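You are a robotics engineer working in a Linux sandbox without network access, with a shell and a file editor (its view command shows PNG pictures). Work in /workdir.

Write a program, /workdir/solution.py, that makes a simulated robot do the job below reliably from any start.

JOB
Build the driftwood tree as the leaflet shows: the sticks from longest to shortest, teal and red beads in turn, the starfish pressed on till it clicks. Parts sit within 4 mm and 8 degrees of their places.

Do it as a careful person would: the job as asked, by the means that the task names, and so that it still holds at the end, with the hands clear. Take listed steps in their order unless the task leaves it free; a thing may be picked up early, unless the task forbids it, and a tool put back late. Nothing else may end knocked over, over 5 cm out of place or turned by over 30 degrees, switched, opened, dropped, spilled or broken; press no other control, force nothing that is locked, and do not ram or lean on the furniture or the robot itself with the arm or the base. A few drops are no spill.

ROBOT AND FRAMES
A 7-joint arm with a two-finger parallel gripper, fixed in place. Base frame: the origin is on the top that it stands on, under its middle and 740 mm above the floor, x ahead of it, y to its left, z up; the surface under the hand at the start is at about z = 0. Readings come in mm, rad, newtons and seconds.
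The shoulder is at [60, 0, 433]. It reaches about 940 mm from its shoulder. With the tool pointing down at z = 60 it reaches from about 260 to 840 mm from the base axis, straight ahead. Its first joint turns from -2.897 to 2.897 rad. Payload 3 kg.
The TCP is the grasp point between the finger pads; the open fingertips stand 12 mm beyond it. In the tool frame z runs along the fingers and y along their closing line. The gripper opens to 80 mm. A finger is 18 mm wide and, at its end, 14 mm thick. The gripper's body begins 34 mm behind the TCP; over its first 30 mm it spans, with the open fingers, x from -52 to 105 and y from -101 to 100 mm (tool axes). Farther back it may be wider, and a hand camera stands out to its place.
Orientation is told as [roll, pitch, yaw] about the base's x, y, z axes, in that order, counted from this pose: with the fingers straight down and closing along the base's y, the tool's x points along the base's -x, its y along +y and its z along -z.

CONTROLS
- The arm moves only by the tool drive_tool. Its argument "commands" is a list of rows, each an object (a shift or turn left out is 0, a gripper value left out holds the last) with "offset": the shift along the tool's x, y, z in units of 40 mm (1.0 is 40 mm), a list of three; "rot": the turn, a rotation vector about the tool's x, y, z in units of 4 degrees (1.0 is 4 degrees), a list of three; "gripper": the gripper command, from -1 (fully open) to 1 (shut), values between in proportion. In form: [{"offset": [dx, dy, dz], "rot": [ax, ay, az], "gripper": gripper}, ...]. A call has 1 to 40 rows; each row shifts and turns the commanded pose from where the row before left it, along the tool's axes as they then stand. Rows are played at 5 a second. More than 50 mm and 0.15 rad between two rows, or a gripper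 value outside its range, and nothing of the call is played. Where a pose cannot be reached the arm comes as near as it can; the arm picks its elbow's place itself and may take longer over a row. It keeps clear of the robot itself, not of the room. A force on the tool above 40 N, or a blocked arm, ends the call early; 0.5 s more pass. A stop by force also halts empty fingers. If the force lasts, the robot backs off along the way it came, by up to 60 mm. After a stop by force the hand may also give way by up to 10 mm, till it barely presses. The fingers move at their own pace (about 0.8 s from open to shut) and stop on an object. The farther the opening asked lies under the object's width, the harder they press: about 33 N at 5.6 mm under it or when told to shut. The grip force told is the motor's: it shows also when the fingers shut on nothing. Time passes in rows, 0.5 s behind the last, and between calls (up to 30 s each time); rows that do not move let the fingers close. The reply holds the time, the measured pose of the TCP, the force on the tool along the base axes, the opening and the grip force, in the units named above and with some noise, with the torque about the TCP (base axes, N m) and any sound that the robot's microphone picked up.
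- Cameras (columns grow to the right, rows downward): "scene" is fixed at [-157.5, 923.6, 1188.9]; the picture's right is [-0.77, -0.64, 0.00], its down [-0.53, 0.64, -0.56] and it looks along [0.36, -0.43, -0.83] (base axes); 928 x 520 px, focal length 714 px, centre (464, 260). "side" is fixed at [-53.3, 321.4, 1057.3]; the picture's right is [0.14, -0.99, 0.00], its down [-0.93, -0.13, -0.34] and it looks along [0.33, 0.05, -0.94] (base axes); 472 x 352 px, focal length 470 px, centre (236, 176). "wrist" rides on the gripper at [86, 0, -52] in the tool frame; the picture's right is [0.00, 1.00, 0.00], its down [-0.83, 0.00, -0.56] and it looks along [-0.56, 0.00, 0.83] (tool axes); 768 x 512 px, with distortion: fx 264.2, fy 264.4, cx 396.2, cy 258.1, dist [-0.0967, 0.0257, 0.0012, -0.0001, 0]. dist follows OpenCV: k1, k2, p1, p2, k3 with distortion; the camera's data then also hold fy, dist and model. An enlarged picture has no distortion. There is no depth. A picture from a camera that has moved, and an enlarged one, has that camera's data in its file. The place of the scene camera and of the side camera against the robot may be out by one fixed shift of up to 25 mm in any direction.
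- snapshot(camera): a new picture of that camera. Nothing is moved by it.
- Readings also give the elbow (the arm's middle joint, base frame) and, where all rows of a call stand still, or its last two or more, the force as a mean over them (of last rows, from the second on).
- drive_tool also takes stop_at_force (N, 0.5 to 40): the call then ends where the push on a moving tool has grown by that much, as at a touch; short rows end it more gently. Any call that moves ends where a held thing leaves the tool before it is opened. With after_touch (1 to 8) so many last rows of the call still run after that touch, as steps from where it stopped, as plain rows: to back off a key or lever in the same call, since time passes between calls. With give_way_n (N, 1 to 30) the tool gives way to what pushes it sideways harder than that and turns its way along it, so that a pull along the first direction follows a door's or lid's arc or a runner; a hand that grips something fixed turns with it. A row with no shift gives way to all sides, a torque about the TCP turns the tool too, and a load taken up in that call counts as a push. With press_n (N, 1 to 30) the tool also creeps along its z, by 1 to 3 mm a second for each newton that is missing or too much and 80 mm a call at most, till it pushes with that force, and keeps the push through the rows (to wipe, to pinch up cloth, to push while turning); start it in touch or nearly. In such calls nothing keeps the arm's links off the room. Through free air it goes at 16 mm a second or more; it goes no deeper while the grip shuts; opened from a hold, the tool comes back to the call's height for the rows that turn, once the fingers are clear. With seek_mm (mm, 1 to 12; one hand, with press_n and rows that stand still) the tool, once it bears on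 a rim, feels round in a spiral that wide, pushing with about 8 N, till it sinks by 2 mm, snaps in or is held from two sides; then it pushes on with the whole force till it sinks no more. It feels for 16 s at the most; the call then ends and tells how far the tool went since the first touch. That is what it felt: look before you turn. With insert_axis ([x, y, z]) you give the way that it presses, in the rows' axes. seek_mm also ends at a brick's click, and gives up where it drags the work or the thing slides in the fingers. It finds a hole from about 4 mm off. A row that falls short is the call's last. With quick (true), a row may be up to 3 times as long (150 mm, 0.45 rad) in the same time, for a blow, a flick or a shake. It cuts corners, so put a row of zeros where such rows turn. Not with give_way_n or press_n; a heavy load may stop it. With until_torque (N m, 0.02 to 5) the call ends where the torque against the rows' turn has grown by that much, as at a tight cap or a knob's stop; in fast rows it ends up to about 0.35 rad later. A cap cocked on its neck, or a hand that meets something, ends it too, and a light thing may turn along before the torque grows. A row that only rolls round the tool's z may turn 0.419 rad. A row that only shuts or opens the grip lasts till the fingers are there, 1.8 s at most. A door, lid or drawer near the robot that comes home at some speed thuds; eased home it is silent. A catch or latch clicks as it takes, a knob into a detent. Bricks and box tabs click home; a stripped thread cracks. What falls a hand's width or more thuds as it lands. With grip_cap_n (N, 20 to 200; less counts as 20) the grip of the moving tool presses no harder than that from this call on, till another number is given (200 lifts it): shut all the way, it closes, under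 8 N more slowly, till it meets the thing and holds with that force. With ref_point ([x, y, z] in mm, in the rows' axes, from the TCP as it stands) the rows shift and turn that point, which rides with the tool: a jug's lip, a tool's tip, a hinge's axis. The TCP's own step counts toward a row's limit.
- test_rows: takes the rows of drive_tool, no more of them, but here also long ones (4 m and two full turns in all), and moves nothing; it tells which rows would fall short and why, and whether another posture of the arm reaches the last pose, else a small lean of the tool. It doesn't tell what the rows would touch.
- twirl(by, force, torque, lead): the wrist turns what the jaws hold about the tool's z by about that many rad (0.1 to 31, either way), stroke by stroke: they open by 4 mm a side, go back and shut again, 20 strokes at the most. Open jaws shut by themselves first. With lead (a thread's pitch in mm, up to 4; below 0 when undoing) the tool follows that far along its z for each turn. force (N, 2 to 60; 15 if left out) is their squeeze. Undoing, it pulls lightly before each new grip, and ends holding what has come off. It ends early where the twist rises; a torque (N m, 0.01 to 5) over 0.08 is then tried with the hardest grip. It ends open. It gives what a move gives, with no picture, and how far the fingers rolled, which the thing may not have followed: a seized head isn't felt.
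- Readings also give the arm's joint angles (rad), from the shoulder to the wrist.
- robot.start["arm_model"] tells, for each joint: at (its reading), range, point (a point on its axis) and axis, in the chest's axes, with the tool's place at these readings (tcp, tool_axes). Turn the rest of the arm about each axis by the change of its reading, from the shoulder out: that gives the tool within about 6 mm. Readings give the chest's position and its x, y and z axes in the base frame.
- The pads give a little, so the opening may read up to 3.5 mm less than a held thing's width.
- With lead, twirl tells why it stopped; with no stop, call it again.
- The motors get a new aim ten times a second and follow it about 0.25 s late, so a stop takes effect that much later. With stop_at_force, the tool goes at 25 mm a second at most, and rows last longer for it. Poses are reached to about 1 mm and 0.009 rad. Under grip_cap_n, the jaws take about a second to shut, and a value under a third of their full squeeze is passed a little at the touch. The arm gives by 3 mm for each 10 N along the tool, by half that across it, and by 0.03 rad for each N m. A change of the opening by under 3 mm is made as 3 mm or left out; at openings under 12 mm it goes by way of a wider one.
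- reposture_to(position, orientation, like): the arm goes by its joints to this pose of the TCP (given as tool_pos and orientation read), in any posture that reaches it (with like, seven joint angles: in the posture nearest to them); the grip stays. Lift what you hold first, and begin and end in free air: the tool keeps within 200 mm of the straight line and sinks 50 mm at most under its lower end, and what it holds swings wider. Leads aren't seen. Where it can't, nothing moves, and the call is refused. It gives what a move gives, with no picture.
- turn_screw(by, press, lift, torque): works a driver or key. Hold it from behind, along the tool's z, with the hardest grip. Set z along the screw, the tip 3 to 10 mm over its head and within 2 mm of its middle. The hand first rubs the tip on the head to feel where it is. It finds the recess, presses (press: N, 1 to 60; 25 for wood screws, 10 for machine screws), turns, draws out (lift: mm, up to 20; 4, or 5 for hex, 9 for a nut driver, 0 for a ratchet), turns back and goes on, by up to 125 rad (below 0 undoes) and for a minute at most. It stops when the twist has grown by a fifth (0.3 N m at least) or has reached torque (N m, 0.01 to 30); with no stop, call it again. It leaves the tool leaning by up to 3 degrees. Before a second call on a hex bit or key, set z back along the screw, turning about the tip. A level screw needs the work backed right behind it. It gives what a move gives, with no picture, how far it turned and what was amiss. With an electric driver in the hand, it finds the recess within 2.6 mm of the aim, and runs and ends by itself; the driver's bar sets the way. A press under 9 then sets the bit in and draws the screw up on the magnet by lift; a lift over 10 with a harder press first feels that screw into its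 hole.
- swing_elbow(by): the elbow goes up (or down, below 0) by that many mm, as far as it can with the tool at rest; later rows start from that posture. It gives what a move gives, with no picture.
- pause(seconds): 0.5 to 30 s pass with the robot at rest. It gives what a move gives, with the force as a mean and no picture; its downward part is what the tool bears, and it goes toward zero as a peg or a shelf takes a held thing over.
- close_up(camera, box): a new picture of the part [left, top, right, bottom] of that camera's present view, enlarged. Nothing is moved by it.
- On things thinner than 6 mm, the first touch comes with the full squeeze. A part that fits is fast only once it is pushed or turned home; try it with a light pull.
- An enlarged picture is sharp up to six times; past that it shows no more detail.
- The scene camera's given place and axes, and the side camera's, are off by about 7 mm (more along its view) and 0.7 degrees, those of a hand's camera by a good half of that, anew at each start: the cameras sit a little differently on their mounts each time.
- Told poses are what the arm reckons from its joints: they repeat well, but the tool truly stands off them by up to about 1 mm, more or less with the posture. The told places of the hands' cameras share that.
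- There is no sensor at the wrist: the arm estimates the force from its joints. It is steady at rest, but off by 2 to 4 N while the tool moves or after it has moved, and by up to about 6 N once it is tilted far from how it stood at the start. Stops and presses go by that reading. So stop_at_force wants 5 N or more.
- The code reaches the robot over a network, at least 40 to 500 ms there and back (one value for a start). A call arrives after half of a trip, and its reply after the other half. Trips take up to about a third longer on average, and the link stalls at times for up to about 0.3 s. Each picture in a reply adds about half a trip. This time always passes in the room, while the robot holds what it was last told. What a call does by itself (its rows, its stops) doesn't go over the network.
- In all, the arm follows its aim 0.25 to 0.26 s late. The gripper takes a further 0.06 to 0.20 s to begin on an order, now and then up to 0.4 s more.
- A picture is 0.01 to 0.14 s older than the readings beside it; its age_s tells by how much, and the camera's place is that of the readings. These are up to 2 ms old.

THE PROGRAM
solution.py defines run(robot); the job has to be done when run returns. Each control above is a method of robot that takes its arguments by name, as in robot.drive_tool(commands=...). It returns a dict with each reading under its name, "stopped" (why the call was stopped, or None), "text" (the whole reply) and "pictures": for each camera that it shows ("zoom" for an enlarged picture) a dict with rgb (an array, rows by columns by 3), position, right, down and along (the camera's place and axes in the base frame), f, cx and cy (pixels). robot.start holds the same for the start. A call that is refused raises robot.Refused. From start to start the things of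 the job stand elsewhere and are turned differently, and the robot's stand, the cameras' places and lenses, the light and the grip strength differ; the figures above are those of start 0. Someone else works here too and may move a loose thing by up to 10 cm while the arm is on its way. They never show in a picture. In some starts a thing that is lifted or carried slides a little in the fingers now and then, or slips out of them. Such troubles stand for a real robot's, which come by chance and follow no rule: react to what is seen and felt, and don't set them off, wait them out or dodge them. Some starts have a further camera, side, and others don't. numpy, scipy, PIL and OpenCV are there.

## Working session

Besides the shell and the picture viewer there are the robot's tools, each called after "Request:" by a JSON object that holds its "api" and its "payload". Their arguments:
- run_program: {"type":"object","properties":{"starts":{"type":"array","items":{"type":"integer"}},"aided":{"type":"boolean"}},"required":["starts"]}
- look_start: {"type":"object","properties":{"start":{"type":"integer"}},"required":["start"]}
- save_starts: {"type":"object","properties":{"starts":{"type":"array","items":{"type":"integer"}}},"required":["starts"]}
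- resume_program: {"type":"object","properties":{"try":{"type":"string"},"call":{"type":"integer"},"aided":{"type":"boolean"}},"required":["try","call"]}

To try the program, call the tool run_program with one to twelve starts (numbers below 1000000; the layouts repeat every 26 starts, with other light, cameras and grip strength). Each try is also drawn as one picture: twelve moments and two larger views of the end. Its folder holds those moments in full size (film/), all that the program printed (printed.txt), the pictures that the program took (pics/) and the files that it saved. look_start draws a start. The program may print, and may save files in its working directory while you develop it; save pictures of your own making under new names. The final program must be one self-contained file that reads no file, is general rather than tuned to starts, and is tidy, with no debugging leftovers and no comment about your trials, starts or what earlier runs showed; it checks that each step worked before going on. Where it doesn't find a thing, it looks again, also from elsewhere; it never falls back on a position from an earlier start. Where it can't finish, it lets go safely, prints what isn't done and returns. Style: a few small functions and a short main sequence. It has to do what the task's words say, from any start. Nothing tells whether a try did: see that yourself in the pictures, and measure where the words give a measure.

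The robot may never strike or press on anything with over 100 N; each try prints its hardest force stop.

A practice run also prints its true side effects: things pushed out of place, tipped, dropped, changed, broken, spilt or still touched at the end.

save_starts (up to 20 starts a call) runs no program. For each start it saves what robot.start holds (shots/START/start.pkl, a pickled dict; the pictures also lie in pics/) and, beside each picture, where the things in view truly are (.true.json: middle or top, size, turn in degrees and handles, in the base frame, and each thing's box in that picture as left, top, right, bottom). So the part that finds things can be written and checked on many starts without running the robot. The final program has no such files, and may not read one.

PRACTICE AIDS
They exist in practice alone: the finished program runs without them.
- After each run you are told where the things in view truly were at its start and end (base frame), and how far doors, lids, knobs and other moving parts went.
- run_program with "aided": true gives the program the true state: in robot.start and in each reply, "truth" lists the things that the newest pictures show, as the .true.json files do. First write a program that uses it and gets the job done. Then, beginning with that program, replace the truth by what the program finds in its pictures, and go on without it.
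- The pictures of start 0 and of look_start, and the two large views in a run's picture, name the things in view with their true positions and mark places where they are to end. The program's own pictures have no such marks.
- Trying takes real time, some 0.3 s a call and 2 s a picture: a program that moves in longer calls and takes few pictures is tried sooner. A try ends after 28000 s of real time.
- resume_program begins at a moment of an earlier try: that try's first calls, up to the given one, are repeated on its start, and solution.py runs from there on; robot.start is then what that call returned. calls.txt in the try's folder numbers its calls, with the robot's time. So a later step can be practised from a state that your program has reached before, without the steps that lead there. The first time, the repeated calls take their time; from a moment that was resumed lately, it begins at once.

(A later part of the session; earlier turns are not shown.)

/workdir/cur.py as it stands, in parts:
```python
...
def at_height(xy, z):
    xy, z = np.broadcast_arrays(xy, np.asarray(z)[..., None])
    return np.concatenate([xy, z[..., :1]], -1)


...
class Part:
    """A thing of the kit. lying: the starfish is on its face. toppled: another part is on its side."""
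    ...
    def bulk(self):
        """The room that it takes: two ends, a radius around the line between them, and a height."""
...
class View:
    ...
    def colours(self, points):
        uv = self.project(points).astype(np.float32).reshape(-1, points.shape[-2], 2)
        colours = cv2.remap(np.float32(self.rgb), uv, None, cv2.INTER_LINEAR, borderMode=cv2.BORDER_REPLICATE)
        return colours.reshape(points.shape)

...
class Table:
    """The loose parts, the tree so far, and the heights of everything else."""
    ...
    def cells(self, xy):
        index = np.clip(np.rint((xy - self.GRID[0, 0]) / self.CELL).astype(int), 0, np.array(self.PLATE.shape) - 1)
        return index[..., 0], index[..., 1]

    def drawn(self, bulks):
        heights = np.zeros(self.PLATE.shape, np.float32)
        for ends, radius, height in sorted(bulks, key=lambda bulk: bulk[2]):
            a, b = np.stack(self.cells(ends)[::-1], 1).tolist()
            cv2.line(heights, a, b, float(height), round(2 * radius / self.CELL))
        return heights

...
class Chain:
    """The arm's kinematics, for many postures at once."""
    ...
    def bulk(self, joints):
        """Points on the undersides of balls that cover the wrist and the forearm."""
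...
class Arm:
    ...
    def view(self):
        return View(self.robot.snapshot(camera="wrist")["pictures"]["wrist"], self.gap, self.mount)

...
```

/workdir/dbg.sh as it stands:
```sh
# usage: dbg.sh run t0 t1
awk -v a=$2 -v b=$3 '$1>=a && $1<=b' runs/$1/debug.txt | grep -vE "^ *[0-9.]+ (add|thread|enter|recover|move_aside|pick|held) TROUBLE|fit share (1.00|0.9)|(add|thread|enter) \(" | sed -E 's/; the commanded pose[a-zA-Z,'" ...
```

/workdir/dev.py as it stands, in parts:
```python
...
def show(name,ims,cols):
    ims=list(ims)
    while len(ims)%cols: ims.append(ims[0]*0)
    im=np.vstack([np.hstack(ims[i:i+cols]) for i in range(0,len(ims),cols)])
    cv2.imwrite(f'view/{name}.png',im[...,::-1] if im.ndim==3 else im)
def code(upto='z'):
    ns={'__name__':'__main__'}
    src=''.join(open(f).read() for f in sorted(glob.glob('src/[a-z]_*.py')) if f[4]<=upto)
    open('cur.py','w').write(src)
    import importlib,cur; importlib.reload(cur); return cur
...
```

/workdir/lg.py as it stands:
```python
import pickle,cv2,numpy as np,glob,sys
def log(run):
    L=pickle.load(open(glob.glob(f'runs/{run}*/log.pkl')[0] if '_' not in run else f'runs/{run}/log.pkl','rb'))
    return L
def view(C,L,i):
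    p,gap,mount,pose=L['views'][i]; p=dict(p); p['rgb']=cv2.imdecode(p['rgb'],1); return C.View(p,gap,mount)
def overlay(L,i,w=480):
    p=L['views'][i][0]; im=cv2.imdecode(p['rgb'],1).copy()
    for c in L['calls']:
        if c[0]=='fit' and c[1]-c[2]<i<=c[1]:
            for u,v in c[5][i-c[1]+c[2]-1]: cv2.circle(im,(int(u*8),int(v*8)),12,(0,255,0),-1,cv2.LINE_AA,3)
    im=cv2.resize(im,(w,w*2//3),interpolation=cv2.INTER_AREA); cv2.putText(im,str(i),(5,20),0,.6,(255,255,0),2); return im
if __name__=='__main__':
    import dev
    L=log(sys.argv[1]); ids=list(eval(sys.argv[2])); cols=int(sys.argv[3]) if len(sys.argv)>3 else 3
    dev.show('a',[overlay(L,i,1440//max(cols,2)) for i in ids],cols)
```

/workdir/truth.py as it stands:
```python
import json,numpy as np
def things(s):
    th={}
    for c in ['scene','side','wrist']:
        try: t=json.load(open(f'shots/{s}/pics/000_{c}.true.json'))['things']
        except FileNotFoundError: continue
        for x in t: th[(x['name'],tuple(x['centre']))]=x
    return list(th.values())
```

```bash
cd /workdir; grep -n -B2 "held TROUBLE" runs/039_start117/debug.txt | cut -c1-150 | head -60; grep -n "measured (<red" runs/039_start117/debug.txt | cut -c1-150 | head -20
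```

```text
166-  495.9    fit share 0.29 shift [-1.04  0.96  5.85] turn [ 7.7 -0.  -0. ]
167-  495.9    fit share 0.22 shift [-0.25  1.89  2.21] turn [ 8.7 -3.5  0. ]
168:  495.9 held TROUBLE the red has slipped
--
187-  552.6    fit share 0.13 shift [-0.49 -0.85  0.86] turn [-3.7  0.8 -0. ]
188-  552.6    fit share 0.17 shift [ 0.47  0.07 -0.52] turn [-0.1 -0.9  0. ]
189:  552.6 held TROUBLE the red has slipped
--
208-  614.5    fit share 0.31 shift [-1.06 -0.91  3.56] turn [-2.   1.6 -0. ]
209-  614.5    fit share 0.27 shift [1.04 1.04 0.23] turn [ 3.9 -7.8 -0. ]
210:  614.5 held TROUBLE the red has slipped
--
229-  674.0    fit share 0.20 shift [ 0.1  -0.43  2.38] turn [ 1.2 -4.4  0. ]
230-  674.0    fit share 0.21 shift [-0.51 -0.19  0.86] turn [-2.6  3.4 -0. ]
231:  674.0 held TROUBLE the red has slipped
--
250-  724.0    fit share 0.16 shift [ 0.91 -0.22 -0.39] turn [-2.  -1.9  0. ]
251-  724.0    fit share 0.16 shift [ 1.14  0.09 -2.79] turn [-1.1 -0.9  0. ]
252:  724.0 held TROUBLE the red has slipped
--
271-  781.5    fit share 0.29 shift [-1.58 -0.85  4.07] turn [-1.4  3.7  0. ]
272-  781.5    fit share 0.21 shift [ 0.68 -0.92  1.73] turn [-4.4 -7.4  0. ]
273:  781.5 held TROUBLE the red has slipped
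--
292-  837.4    fit share 0.12 shift [ 0.34 -0.19 -0.27] turn [-0.7 -0.3 -0. ]
293-  837.4    fit share 0.18 shift [ 0.81 -0.96 -1.36] turn [-6.1 -2.3  0. ]
294:  837.4 held TROUBLE the red has slipped
--
337- 1001.0    fit share 0.11 shift [ 0.01  0.   -0.  ] turn [ 0.1 -0.   0. ]
338- 1001.0    fit share 0.17 shift [ 0.74 -0.62 -2.78] turn [-5.1  2.9  0. ]
339: 1001.0 held TROUBLE the red has slipped
--
381- 1167.7    fit share 0.11 shift [-3.86 -1.1   8.54] turn [ 0.6  0.2 -0. ]
382- 1167.7    fit share 0.18 shift [-0.58  0.39 -0.55] turn [ 0.9  4.1 -0. ]
383: 1167.7 held TROUBLE the red has slipped
--
426- 1326.9    fit share 0.15 shift [0.04 0.49 0.1 ] turn [2.5 0.5 0. ]
427- 1326.9    fit share 0.15 shift [-0.75 -0.62  0.86] turn [-5.3  1.4  0. ]
428: 1326.9 held TROUBLE the red has slipped
--
447- 1381.5    fit share 0.05 shift [-1.02 -0.04 -0.12] turn [-1.3 -1.2  0. ]
448- 1381.5    fit share 0.06 shift [-0.31 -0.49 -0.17] turn [-1.4 -1.7 -0. ]
449: 1381.5 held TROUBLE the red has slipped
--
478- 1444.1    fit share 0.29 shift [-1.32  0.92  6.6 ] turn [ 7.4 -0.9 -0. ]
479- 1444.1    fit share 0.15 shift [-0.22  0.77  4.06] turn [ 6.  -3.5 -0. ]
480: 1444.1 held TROUBLE the red has slipped
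--
500- 1501.5    fit share 0.31 shift [-0.71 -0.05  5.86] turn [ 1.9 -3.1  0. ]
501- 1501.5    fit share 0.20 shift [1.05 0.02 6.33] turn [  2.5 -12.8  -0. ]
502: 1501.5 held TROUBLE the red has slipped
160:  475.9 measured (<red [415.9 -66.2] 255>) -> <red [415.5 -66.4] 255> [0.2s, view 51]
181:  537.0 measured (<red [278.8 163.3] 30>) -> <red [278.1 162.8] 30> [0.2s, view 55]
202:  595.8 measured (<red [ 397. -175.] 240>) -> <red [ 397. -175.] 240> [0.3s, view 59]
223:  659.3 measured (<red [279.4 164.5] 30>) -> <red [278.6 164.2] 30> [0.3s, view 63]
244:  707.4 measured (<red [ 283.6 -124.5] 330>) -> <red [ 282.4 -123.8] 330> [0.2s, view 67]
265:  765.0 measured (<red [ 225.4 -228.2] 300>) -> <red [ 224.5 -227.8] 300> [0.3s, view 71]
286:  822.0 measured (<red [319.2 194.6] 45>) -> <red [318.3 194.4] 45> [0.3s, view 75]
331:  984.8 measured (<red [ 361.9 -183.8] 330>) -> <red [ 361.3 -183.7] 330> [0.3s, view 93]
375: 1150.2 measured (<red [ 246.  -170.3] 315>) -> <red [ 245.4 -170.3] 315> [0.2s, view 111]
420: 1314.3 measured (<red [498.9 282.6] 30>) -> <red [497.7 282.4] 30> [0.1s, view 129]
441: 1366.1 measured (<red [319.4 194.6] 45>) -> <red [318.1 194.6] 45> [0.2s, view 133]
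462: 1421.3 measured (<red [ 228.7 -225. ] 300>) -> <red [ 227.9 -224.6] 300> [0.3s, view 137]
494: 1489.0 measured (<red [322.9 195.6] 15>) -> <red [322.  195.6] 15> [0.1s, view 144]
```

View /workdir/runs/039_start125/film.png

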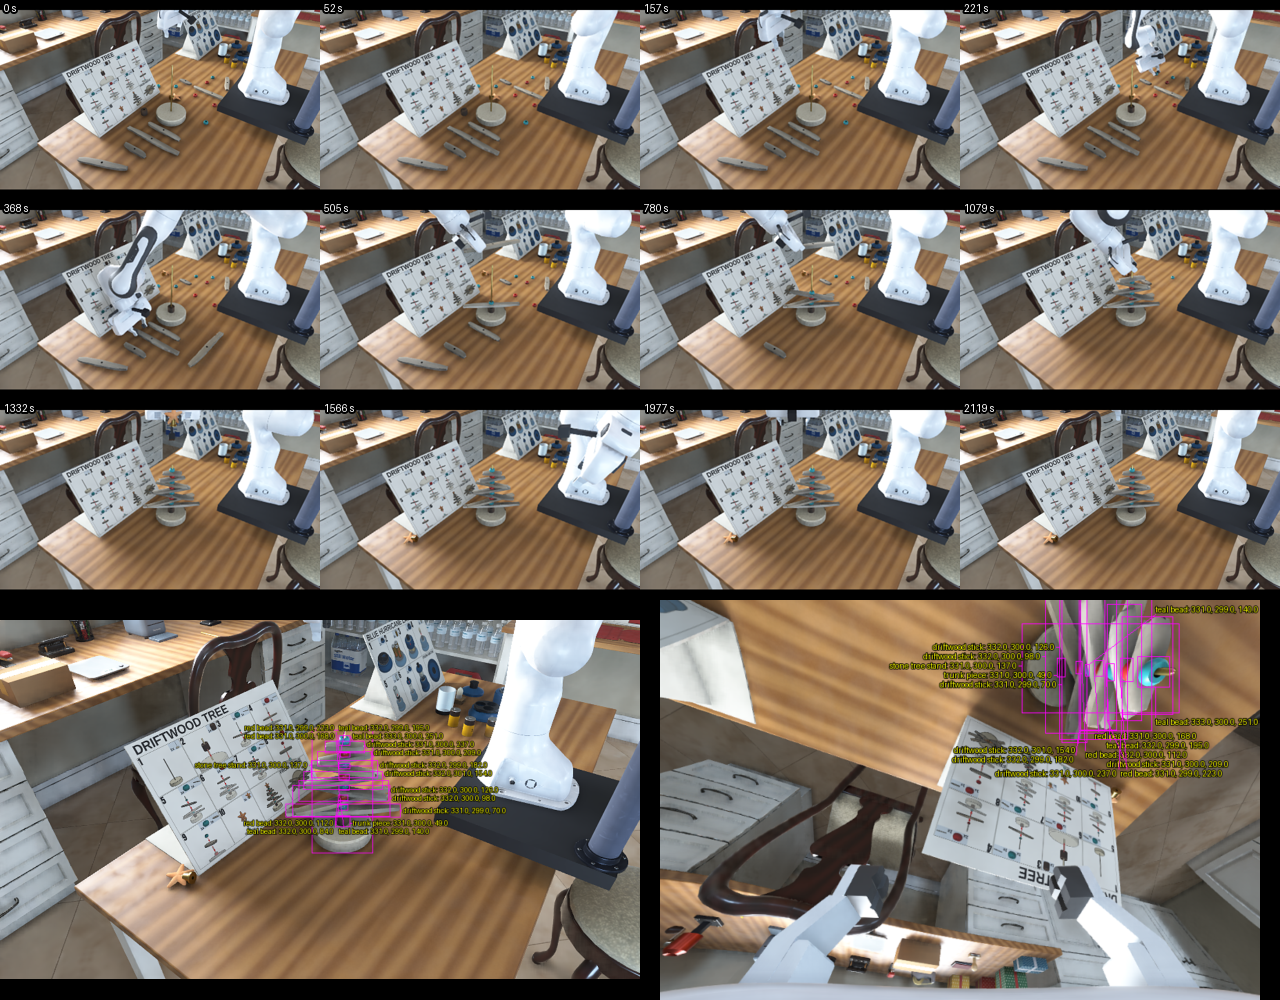

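```bash
cd /workdir && python3 lg.py 039_start117 '[52,56,60,64,68,72]' 3; sh dbg.sh 039_start125 1230 1800 190 | grep -v "fit share" | head -70
```

```text
 1232.8 pick True [v 140]
 1237.8 held <grasp at [ 0.2 -0.1 15.9] rv [ 0.1 25.2  0.2] w 21.3> [v 141]
 1241.8 rod_fit () -> [331.7  300.08] [v 143]
 1241.8 held <grasp at [ 0.1 -0.7 16.4] rv [ 0.1 25.2  0.2] w 21.3> [v 144]
 1259.2 sits () -> True [v 145]
 1265.0 star_in () -> <star [575.  15.] 270 lying> [v 146]
 1265.0 look_at (<star [575.  15.] 270 lying>) -> True [v 146]
 1276.6 first_reachable () -> (<star [575.  15.] 270 lying>, <grasp at [-6.1  0.  24.2] rv [ -0. -90.  -0.] w 40.0>, (<pose [575.   -9.9  15.1] [-89.   9.]>)) [v 146]
 1280.3 measured <star [574.4  15.3] -89 lying> [v 147]
 1293.3 pick True [v 147]
 1314.3 held <grasp at [-6.9  0.6 22.4] rv [  4.7 -90.5   4.7] w 37.0> [v 148]
 1318.4 rod_fit () -> None [v 150]
 1335.0 held <grasp at [-6.2  1.4 22.6] rv [ 11.4 -90.2  11.3] w 37.0> [v 152]
 1339.3 rod_fit () -> None [v 154]
 1355.0    reply stopped in row 16: the held thing left the tool[335.5, 562.3, 364.2] [-0.9, 0.9, -0.2] 0.0 []
 1355.0 first_reachable TROUBLE the arm was stopped: stopped in row 16: the held thing left the tool
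 1355.0 put_down TROUBLE the arm was stopped: stopped in row 16: the held thing left the tool
 1362.9 star_in () -> None [v 156]
 1362.9 look_at (<star [324.3 539.7] 270 lying>) -> False [v 156]
 1449.9 star_in () -> <star [501.5 605.3] 20 lying> [v 170]
 1449.9 stock True <stand [332.7 299.1] 0> <star [501.5 605.3] 20 lying>
 1449.9 survey () -> True [v 170]
 1449.9 recover (<star [324.3 539.7] 270 lying>) -> None [v 170]
 1494.6 star_in () -> <star [503.  604.5] 20 lying> [v 171]
 1494.6 look_at (<star [503.  604.5] 20 lying>) -> True [v 171]
 1494.6 first_reachable () -> None [v 171]
 1494.6 pick False [v 171]
 1499.1 star_in () -> <star [503.4 603.8] 20 lying> [v 172]
 1499.1 look_at (<star [503.4 603.8] 20 lying>) -> True [v 172]
 1499.1 first_reachable () -> None [v 172]
 1499.1 pick False [v 172]
 1499.1 first_reachable () -> None [v 172]
 1499.1 slide_out TROUBLE the hand cannot get at the star
 1507.5 star_in () -> <star [502.9 604.1] 20 lying> [v 173]
 1507.5 look_at (<star [502.9 604.1] 20 lying>) -> True [v 173]
 1507.5 recover (<star [502.9 604.1] 20 lying>) -> None [v 173]
 1511.1 star_in () -> <star [502.4 605.3] 20 lying> [v 174]
 1511.1 look_at (<star [502.4 605.3] 20 lying>) -> True [v 174]
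 1511.1 first_reachable () -> None [v 174]
 1511.1 pick False [v 174]
 1515.1 star_in () -> <star [503.9 604.6] 20 lying> [v 175]
 1515.1 look_at (<star [503.9 604.6] 20 lying>) -> True [v 175]
 1515.1 first_reachable () -> None [v 175]
 1515.1 pick False [v 175]
 1515.1 first_reachable () -> None [v 175]
 1515.1 slide_out TROUBLE the hand cannot get at the star
 1523.3 star_in () -> <star [504.4 603.8] 20 lying> [v 176]
 1523.3 look_at (<star [504.4 603.8] 20 lying>) -> True [v 176]
 1523.3 recover (<star [504.4 603.8] 20 lying>) -> None [v 176]
 1526.8 star_in () -> <star [502.9 605.1] 20 lying> [v 177]
 1526.8 look_at (<star [502.9 605.1] 20 lying>) -> True [v 177]
 1526.8 first_reachable () -> None [v 177]
 1526.8 pick False [v 177]
 1531.0 star_in () -> <star [504.3 604.4] 20 lying> [v 178]
 1531.0 look_at (<star [504.3 604.4] 20 lying>) -> True [v 178]
 1531.0 first_reachable () -> None [v 178]
 1531.0 pick False [v 178]
 1531.0 first_reachable () -> None [v 178]
 1531.0 slide_out TROUBLE the hand cannot get at the star
 1539.2 star_in () -> <star [502.8 605.6] 20 lying> [v 179]
 1539.2 look_at (<star [502.8 605.6] 20 lying>) -> True [v 179]
 1539.2 recover (<star [502.8 605.6] 20 lying>) -> None [v 179]
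 1542.8 star_in () -> <star [504.3 604.9] 20 lying> [v 180]
 1542.8 look_at (<star [504.3 604.9] 20 lying>) -> True [v 180]
 1542.8 first_reachable () -> None [v 180]
 1542.8 pick False [v 180]
 1546.7 star_in () -> <star [503.8 604.2] 20 lying> [v 181]
 1546.7 look_at (<star [503.8 604.2] 20 lying>) -> True [v 181]
 1546.7 first_reachable () -> None [v 181]
 1546.7 pick False [v 181]
```

View /workdir/view/a.png

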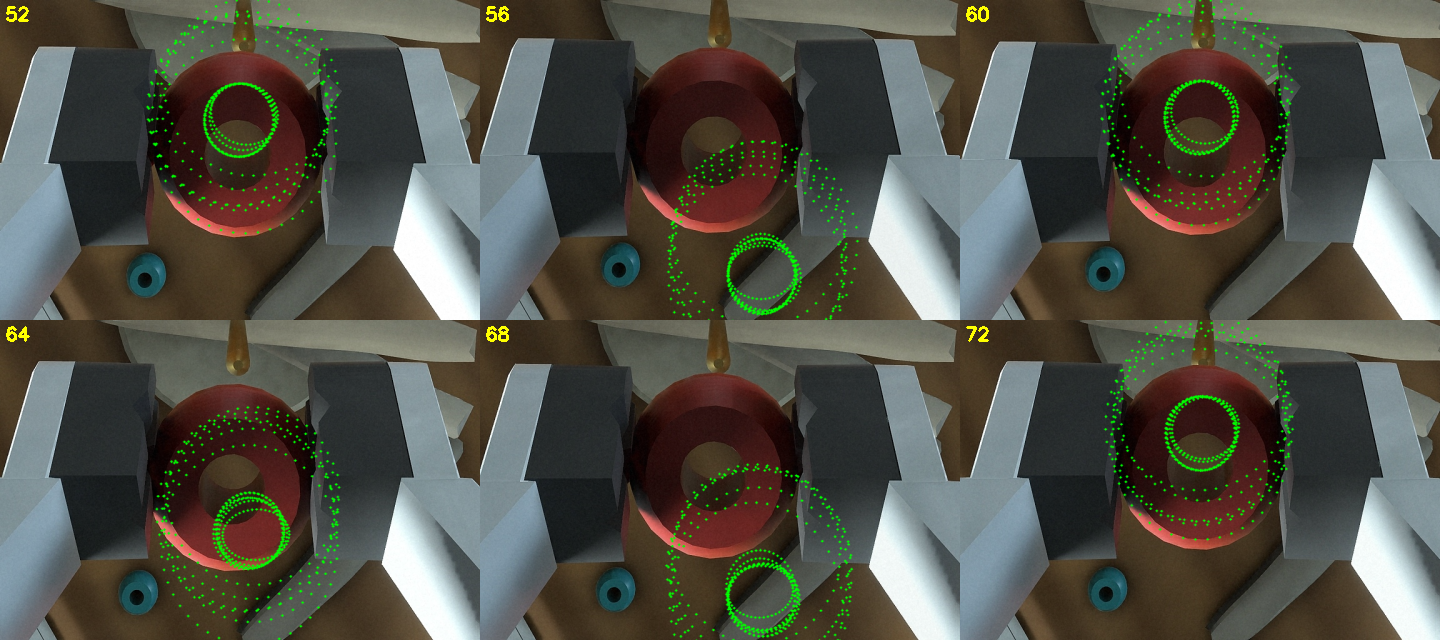

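```bash
cd /workdir && cat heldset.py rodset.py; sh dbg.sh 039_start125 1280 1345 190 | grep -E "fit|held"; grep -B3 "rod_fit () -> None" runs/039_*/debug.txt | cut -c1-150; python3 lg.py 039_start125 '[147,148,149,150,152,153]' 3
```

```text
import lg,dev,cv2,numpy as np,re,pickle,sys,glob
C=dev.code(); out=[]
for d in sorted(glob.glob(sys.argv[1])):
    run=d[5:]
    try: L=lg.log(run)
    except Exception: continue
    lines=open(d+'/debug.txt').read().split('\n'); g=None; last=0; n=0
    for l in lines:
        m=re.search(r'first_reachable \(\) -> \(<([a-z]+)\d* .*?<grasp at \[(.*?)\] rv \[(.*?)\]',l)
        if m: g=(m[1],np.array(m[2].split(),float),np.array(m[3].split(),float))
        if re.match(r' *[\d.]+ pick .*True',l): picked=g; n=0
        v=re.search(r'view (\d+)\]',l)
        if re.match(r' *[\d.]+ held ',l) and picked[0]!='star':
            i=int(v[1]) if v else last+1
            tool=C.frame(picked[1],C.DOWN@C.spin(picked[2])); pose=L['views'][i][3]
            T=L.get('truth',{}).get(i) or []
            t=[t for t in T if t['centre'][2]>262]
            out.append((run,i,picked[0],n,L['views'][i],pose@np.linalg.inv(tool),t[0] if t else None,picked[2][1])); n+=1; last=i
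        if v: last=int(v[1])
pickle.dump(out,open('view/held.pkl','wb')); print(len(out))
import glob,pickle,re,numpy as np,lg
out=[]
for f in sorted(glob.glob('runs/*/log.pkl')):
    run=f.split('/')[1]
    if run<'013' or run[:3] in('017','018','019','021','022'): continue
    try: L=pickle.load(open(f,'rb'))
    except Exception: continue
    if not isinstance(L,dict) or 'views' not in L: continue
    n=0
    for line in open(f'runs/{run}/debug.txt'):
        if re.search(r' thread \(.*->',line): n+=1
        m=re.search(r'rod_fit \(\) -> (.*) \[.*view (\d+)',line)
        if m:
            i=int(m[2]); T=None
            for k in (i,i-1):
                T=T or L.get('truth',{}).get(k)
            st=[t for t in T or [] if 'stand' in t['name']]
            if st: xy=np.array(st[0]['centre'][:2])
            elif m[1]!='None': xy=np.array([float(x) for x in m[1].strip('[] ').split()])
            else: continue
            out.append((run,i,min(n,15),L['views'][i-1],L['views'][i],xy,m[1]))
pickle.dump(out,open('view/rod.pkl','wb')); print(len(out)); 
from collections import Counter
print(Counter(o[0] for o in out)); print(Counter(o[2] for o in out))
 1280.3    fit share 0.82 shift [-2.13  0.21 -0.17] turn [ 0.5 -7.   1.1]
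 1314.3    fit share 0.41 shift [-0.33  1.02  2.05] turn [-0.3 -0.1  6. ]
 1314.3 held <grasp at [-6.9  0.6 22.4] rv [  4.7 -90.5   4.7] w 37.0> [v 148]
 1318.4    fit share 0.57 shift [-0.29 -0.15  0.  ] turn [0. 0. 0.]
 1318.4    fit share 0.40 shift [-0.12 -0.01  0.83] turn [0. 0. 0.]
 1318.4 rod_fit () -> None [v 150]
 1327.2    fit share 0.13 shift [-0.15  0.9   0.  ] turn [0. 0. 0.]
 1327.2    fit share 0.40 shift [-2.02  2.51  0.  ] turn [0. 0. 0.]
 1327.2    fit share 0.13 shift [0.84 1.34 0.  ] turn [0. 0. 0.]
 1327.2    fit share 0.14 shift [-0.76  0.79  0.  ] turn [0. 0. 0.]
 1327.2    fit share 0.10 shift [1.66 2.27 0.  ] turn [0. 0. 0.]
 1327.2    fit share 0.17 shift [ 7.98 -3.15  0.  ] turn [0. 0. 0.]
 1335.0    fit share 0.39 shift [0.01 0.49 1.88] turn [-0.4 -0.2 14.5]
 1335.0 held <grasp at [-6.2  1.4 22.6] rv [ 11.4 -90.2  11.3] w 37.0> [v 152]
 1339.3    fit share 0.57 shift [-0.13  0.08  0.  ] turn [0. 0. 0.]
 1339.3    fit share 0.25 shift [-0.03 -0.24  0.7 ] turn [0. 0. 0.]
 1339.3 rod_fit () -> None [v 154]
runs/039_start105/debug.txt- 1260.0 held () -> <grasp at [-7.2  0.2 22.3] rv [  0.7 -90.5   0.5] w 37.2> [0.3s, view 138]
runs/039_start105/debug.txt- 1265.5    fit share 0.54 shift [ 0.32 -0.06  0.  ] turn [0. 0. 0.]
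runs/039_start105/debug.txt- 1265.5    fit share 0.32 shift [-0.02 -0.22  0.62] turn [0. 0. 0.]
runs/039_start105/debug.txt: 1265.5 rod_fit () -> None [0.2s, view 140]
--
runs/039_start105/debug.txt- 1283.9 held () -> <grasp at [-7.4  0.  22.2] rv [ -0.7 -90.6  -0.6] w 37.2> [0.3s, view 142]
runs/039_start105/debug.txt- 1289.1    fit share 0.56 shift [ 0.14 -0.18  0.  ] turn [0. 0. 0.]
runs/039_start105/debug.txt- 1289.1    fit share 0.35 shift [-0.09  0.2   1.44] turn [0. 0. 0.]
runs/039_start105/debug.txt: 1289.1 rod_fit () -> None [0.2s, view 144]
--
runs/039_start125/debug.txt- 1314.3 held () -> <grasp at [-6.9  0.6 22.4] rv [  4.7 -90.5   4.7] w 37.0> [0.2s, view 148]
runs/039_start125/debug.txt- 1318.4    fit share 0.57 shift [-0.29 -0.15  0.  ] turn [0. 0. 0.]
runs/039_start125/debug.txt- 1318.4    fit share 0.40 shift [-0.12 -0.01  0.83] turn [0. 0. 0.]
runs/039_start125/debug.txt: 1318.4 rod_fit () -> None [0.3s, view 150]
--
runs/039_start125/debug.txt- 1335.0 held () -> <grasp at [-6.2  1.4 22.6] rv [ 11.4 -90.2  11.3] w 37.0> [0.4s, view 152]
runs/039_start125/debug.txt- 1339.3    fit share 0.57 shift [-0.13  0.08  0.  ] turn [0. 0. 0.]
runs/039_start125/debug.txt- 1339.3    fit share 0.25 shift [-0.03 -0.24  0.7 ] turn [0. 0. 0.]
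runs/039_start125/debug.txt: 1339.3 rod_fit () -> None [0.2s, view 154]
--
runs/039_start126/debug.txt-  770.6 held () -> <grasp at [32.7 -0.1 16.6] rv [ 0.2 42.2  0.2] w 23.9> [0.2s, view 91]
runs/039_start126/debug.txt-  773.9    fit share 0.59 shift [-1.27 -0.53  0.  ] turn [0. 0. 0.]
runs/039_start126/debug.txt-  773.9    fit share 0.29 shift [ 0.18 -0.13 -0.09] turn [0. 0. 0.]
runs/039_start126/debug.txt:  773.9 rod_fit () -> None [0.3s, view 93]
--
runs/039_start129/debug.txt-  702.3 held () -> <grasp at [33.3 -0.3 16.2] rv [ 0.1 42.   0. ] w 24.1> [0.1s, view 92]
runs/039_start129/debug.txt-  705.4    fit share 0.57 shift [-0.8  -0.18  0.  ] turn [0. 0. 0.]
runs/039_start129/debug.txt-  705.4    fit share 0.41 shift [ 0.1  -0.11 -0.35] turn [0. 0. 0.]
runs/039_start129/debug.txt:  705.4 rod_fit () -> None [0.2s, view 94]
```

View /workdir/view/a.png

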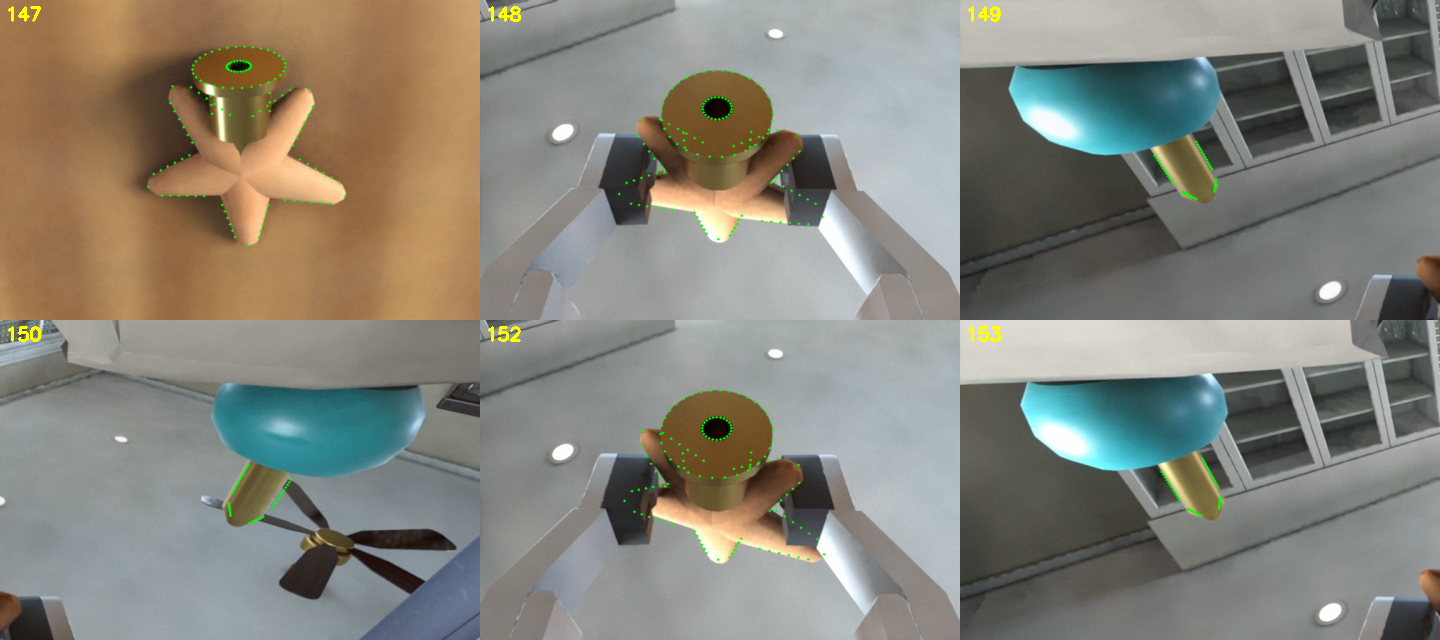

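```bash
cd /workdir && for f in runs/03[2-9]*/debug.txt; do awk -v f=$f '/fit share/{l=$0; sub(/.*share /,"",l)} /measured \(<star.*lying/{printf "\n%s M %s |", substr(f,6,14), l; s=1} s&&/held \(\) -> .* w (3[3-9]|4.)\.[0-9]>/{t=l; sub(/.*turn/,"",t); w=$0; sub(/.* w /,"",w); printf " %s w%s", t, substr(w,1,4)} s&&/left the tool/&&/reply/{printf " DROP"} s&&/press_home/{printf " PRESS"}' $f; done | sed -E 's/shift \[[^]]*\]//; s/ +/ /g' | cut -c1-170; python3 - <<'E'
import lg,dev,cv2
L=lg.log('039_start125'); ims=[lg.overlay(L,i,1440)[200:700,400:1120] for i in (149,150)]; ims[0]=lg.overlay(L,149,1440)[250:750,300:1020]
L=lg.log('039_start105'); ims+=[lg.overlay(L,i,1440)[250:750,360:1080] for i in (139,140)]
dev.show('a',ims,2)
E
```

```text
032_start26/de M 0.78 turn [-0.3 -0.5 1. ] |
032_start26/de M 0.81 turn [ 1. -7.2 4.5] | [-0.3 -0.9 -5.8] w36.3 [-0.3 -0.8 -5.8] w36.3 PRESS
032_start28/de M 0.79 turn [ 7.2 0.5 -3.6] | [-0.1 -0.1 -8.3] w36.6 [-0.1 -0. -8.3] w36.6 PRESS
032_start30/de M 0.54 turn [ 6. 1.6 -2.8] |
032_start30/de M 0.81 turn [5.8 3.9 0. ] | [0.4 0.1 7.3] w37.4 [0.4 0.1 7. ] w37.4 PRESS
032_start31/de M 0.80 turn [-1.7 -6.6 3.6] | DROP
032_start33/de M 0.49 turn [-3.5 9.6 -1.9] | DROP DROP
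032_start33/de M 0.82 turn [-7.1 0.5 -0.1] | [-0.2 -0.7 -5.1] w37.0 [-0.1 -0.8 -4.7] w37.0 PRESS
032_start40/de M 0.77 turn [ 0.2 0.5 -4.1] |
032_start40/de M 0.82 turn [ 6.3 2.8 -1.9] | [-0.8 -0.1 4.3] w36.6 [-1. -0.1 6.4] w36.6 PRESS
035_start31/de M 0.78 turn [-1.1 -6.9 -4.6] | [ 0.4 -0.7 2.1] w36.5 [ 0.3 -0.7 2.2] w36.5 PRESS
036_start18/de M 0.75 turn [ 0.1 -0.5 -3.8] | [0.4 0.3 0.9] w36.9 [ 0.5 0.2 -1. ] w36.9 PRESS
036_start20/de M 0.66 turn [ 1.4 -6.6 -6.2] |
036_start20/de M 0.80 turn [-2. -6.8 -4.1] | [-0.5 0.4 -7. ] w37.0 [-0.5 0.3 -7.2] w37.0 [-0.5 0.3 -7.3] w37.0 PRESS
036_start22/de M 0.82 turn [-0.2 -0.8 -2.7] | DROP DROP DROP DROP
036_start22/de M 0.85 turn [ 5.6 -4. 2.4] | [-0.1 0.3 8.4] w36.6 [-0.1 0.3 8.3] w36.6 PRESS
036_start24/de M 0.82 turn [-0.5 0.6 1.7] |
036_start24/de M 0.82 turn [-6.3 -3.1 1.7] | [-0.1 -0.5 -6.4] w36.7 [-0.1 -0.4 -6.5] w36.7 PRESS
036_start34/de M 0.77 turn [-0.6 0.4 -2.7] | DROP
036_start34/de M 0.54 turn [-9.8 -2.3 4.5] |
036_start34/de M 0.84 turn [-6.1 -4.2 -1.1] | DROP
036_start34/de M 0.82 turn [ 7.2 1.8 -0.6] |
036_start34/de M 0.78 turn [ 3.3 6.4 -4.6] | [-0.4 0.7 5. ] w36.7 [-0.4 0.8 5. ] w36.7 PRESS
038_start37/de M 0.80 turn [-0.5 0.5 -0.3] | [-0.6 0.1 2.2] w37.1 [-0.6 0. 1.7] w37.1 PRESS
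038_start45/de M 0.73 turn [ 0. -0.6 0.8] | [ 0.6 0.1 -1.6] w37.4 [ 0.4 0.1 -1.7] w37.4 PRESS
038_start49/de M 0.79 turn [-0.3 -3.2 -4.2] |
038_start49/de M 0.84 turn [-7. 0.6 -2.1] | [ 0.1 -0.5 -5.5] w36.8 [ 0.1 -0.5 -5.4] w36.8 PRESS
038_start57/de M 0.85 turn [5.8 4.2 1.1] | [0.2 0.8 4.7] w36.9 [0.2 0.9 4.4] w36.9 PRESS
039_start105/d M 0.80 turn [-0.2 -0.5 -4.2] | [-0.4 -0.1 0.8] w37.2 [-0.2 -0.2 -0.8] w37.2
039_start105/d M 0.54 turn [1.6 4.9 3. ] | [-0.3 -0.3 5.9] w36.7 [-0.3 -0.3 4.3] w36.7 PRESS
039_start107/d M 0.58 turn [-2.8 -1.3 -3.6] | DROP DROP
039_start107/d M 0.78 turn [ 7. 0.5 -1.2] | [-0.8 -0.4 5.6] w36.9 [-0.7 -0.4 5.5] w36.9 PRESS
039_start110/d M 0.80 turn [-0.5 -0.2 4.5] | [-1.9 -1.3 -0.2] w36.7 [-1.8 -1.3 -0.7] w36.7 PRESS
039_start113/d M 0.53 turn [2.9 1.9 3.5] | DROP
039_start113/d M 0.82 turn [ 1.8 -6.9 2.1] | [ 0.4 -0.8 -2.4] w36.5 [-0. -0.7 8.3] w36.5 PRESS
039_start114/d M 0.85 turn [-0.2 -0.6 2.5] | DROP DROP
039_start114/d M 0.81 turn [-7. 0.5 3.5] | [ 0.3 -0.5 5.7] w36.5 [ 0.3 -0.5 5.2] w36.5 PRESS
039_start116/d M 0.77 turn [-0.5 0.3 -0.1] |
039_start116/d M 0.42 turn [ 7.3 -1.4 -3.2] | [-0.3 -0.3 5.8] w37.1 [-0.6 -0.3 5.8] w37.1 PRESS
039_start117/d M 0.59 turn [6.1 4.7 0.7] |
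039_start120/d M 0.61 turn [-0.2 -2.5 1.7] | DROP
039_start120/d M 0.80 turn [-6.8 1.6 3.7] | DROP
039_start120/d M 0.82 turn [ 2. 6.9 -2. ] | [-0.6 -0.2 6.7] w36.2 [-0.6 -0.2 6.9] w36.2 PRESS
039_start121/d M 0.50 turn [ 2.1 -1.6 -6.1] |
039_start121/d M 0.53 turn [ 2.1 -1.6 -6.1] |
039_start121/d M 0.81 turn [-4.9 -4.9 -1.3] | [ 0. -0.5 -6.1] w36.4 [-0. -0.4 -6. ] w36.4 PRESS
039_start125/d M 0.51 turn [-3. -0.1 3.4] | DROP DROP
039_start125/d M 0.82 turn [ 0.5 -7. 1.1] | [-0.3 -0.1 6. ] w37.0 [-0.4 -0.2 14.5] w37.0 DROP
039_start126/d M 0.83 turn [ 0. -0.7 -2.6] |
039_start126/d M 0.51 turn [ 4.9 -2.4 1.4] | [-0.4 0.3 8.2] w36.9 [-0.3 0.3 7.9] w36.9 PRESS
```

View /workdir/view/a.png

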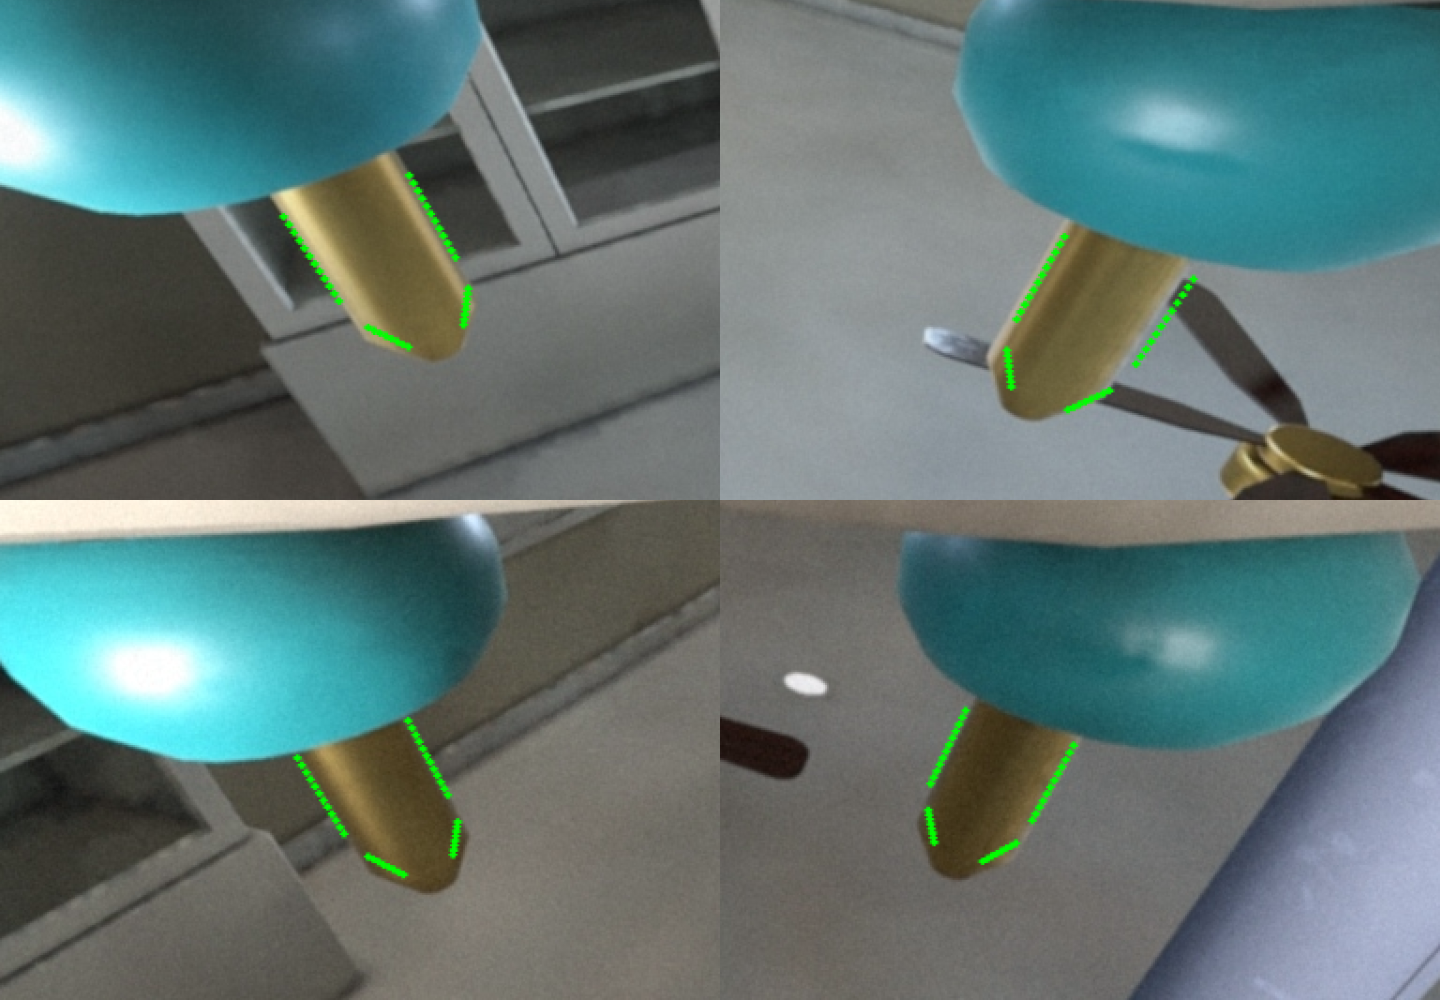

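```bash
cd /workdir && cat > t18.py <<'E'
import dev,lg,numpy as np,sys,time,cv2
C=dev.code(); from cur import *
run=sys.argv[1]
L=lg.log(run); chain=Chain(L['start'])
parts,stand,cl=L['tables'][-1]
table=Table(); table.parts,table.stand,table.clutter=[Part(**p) for p in parts],Part(**stand),np.float32(cl); table.proven[:]=1
part=table.parts[0]; print(part)
i,j=table.cells(part.xy); crop=table.clutter[i-120:i+120,j-120:j+120]
im=cv2.applyColorMap(np.uint8(np.clip(crop,0,255)),cv2.COLORMAP_JET)[...,::-1].copy(); im[(crop>0)&(crop<1)]=90; im[crop==0]=255
im[table.drawn([part.bulk()])[i-120:i+120,j-120:j+120]>0]=(0,0,0)
v=lg.view(C,L,171); flat=np.uint8(v.colours(at_height(table.GRID[i-120:i+120,j-120:j+120],5)))
dev.show('a',[cv2.resize(x,(720,720),interpolation=cv2.INTER_NEAREST) for x in (im,flat)],2)
E
python3 - 039_start125 < t18.py; python3 heldset.py 'runs/03[2-9]*'; python3 - <<'E'
import re
s=open('rodset.py').read().replace("if run<'013'","if run<'024'"); exec(s)
E
```

```text
Part(kind='star', xy=array([502.48245903, 604.26383885]), yaw=20, length=0, lying=True, toppled=False, failures=18, moves=10)
1036
557
Counter({'038_start57': 19, '036_start22': 18, '036_start20': 17, '038_start37': 17, '024_start12': 16, '024_start15': 16, '024_start16': 16, '024_start77': 16, '032_start26': 16, '032_start28': 16, '032_start30': 16, '032_start33': 16, '032_start40': 16, '036_start18': 16, '036_start24': 16, '036_start34': 16, '038_start41': 16, '038_start45': 16, '038_start49': 16, '039_start105': 16, '039_start107': 16, '039_start110': 16, '039_start113': 16, '039_start114': 16, '039_start116': 16, '039_start120': 16, '039_start121': 16, '039_start126': 16, '039_start129': 16, '024_start14': 15, '035_start31': 15, '039_start125': 15, '024_start11': 12, '032_start31': 12,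 '036_start19': 12, '039_start117': 5})
Counter({0: 36, 1: 36, 2: 36, 3: 36, 4: 36, 5: 36, 9: 36, 11: 36, 6: 35, 7: 35, 8: 35, 10: 35, 12: 33, 13: 32, 14: 32, 15: 32})
```

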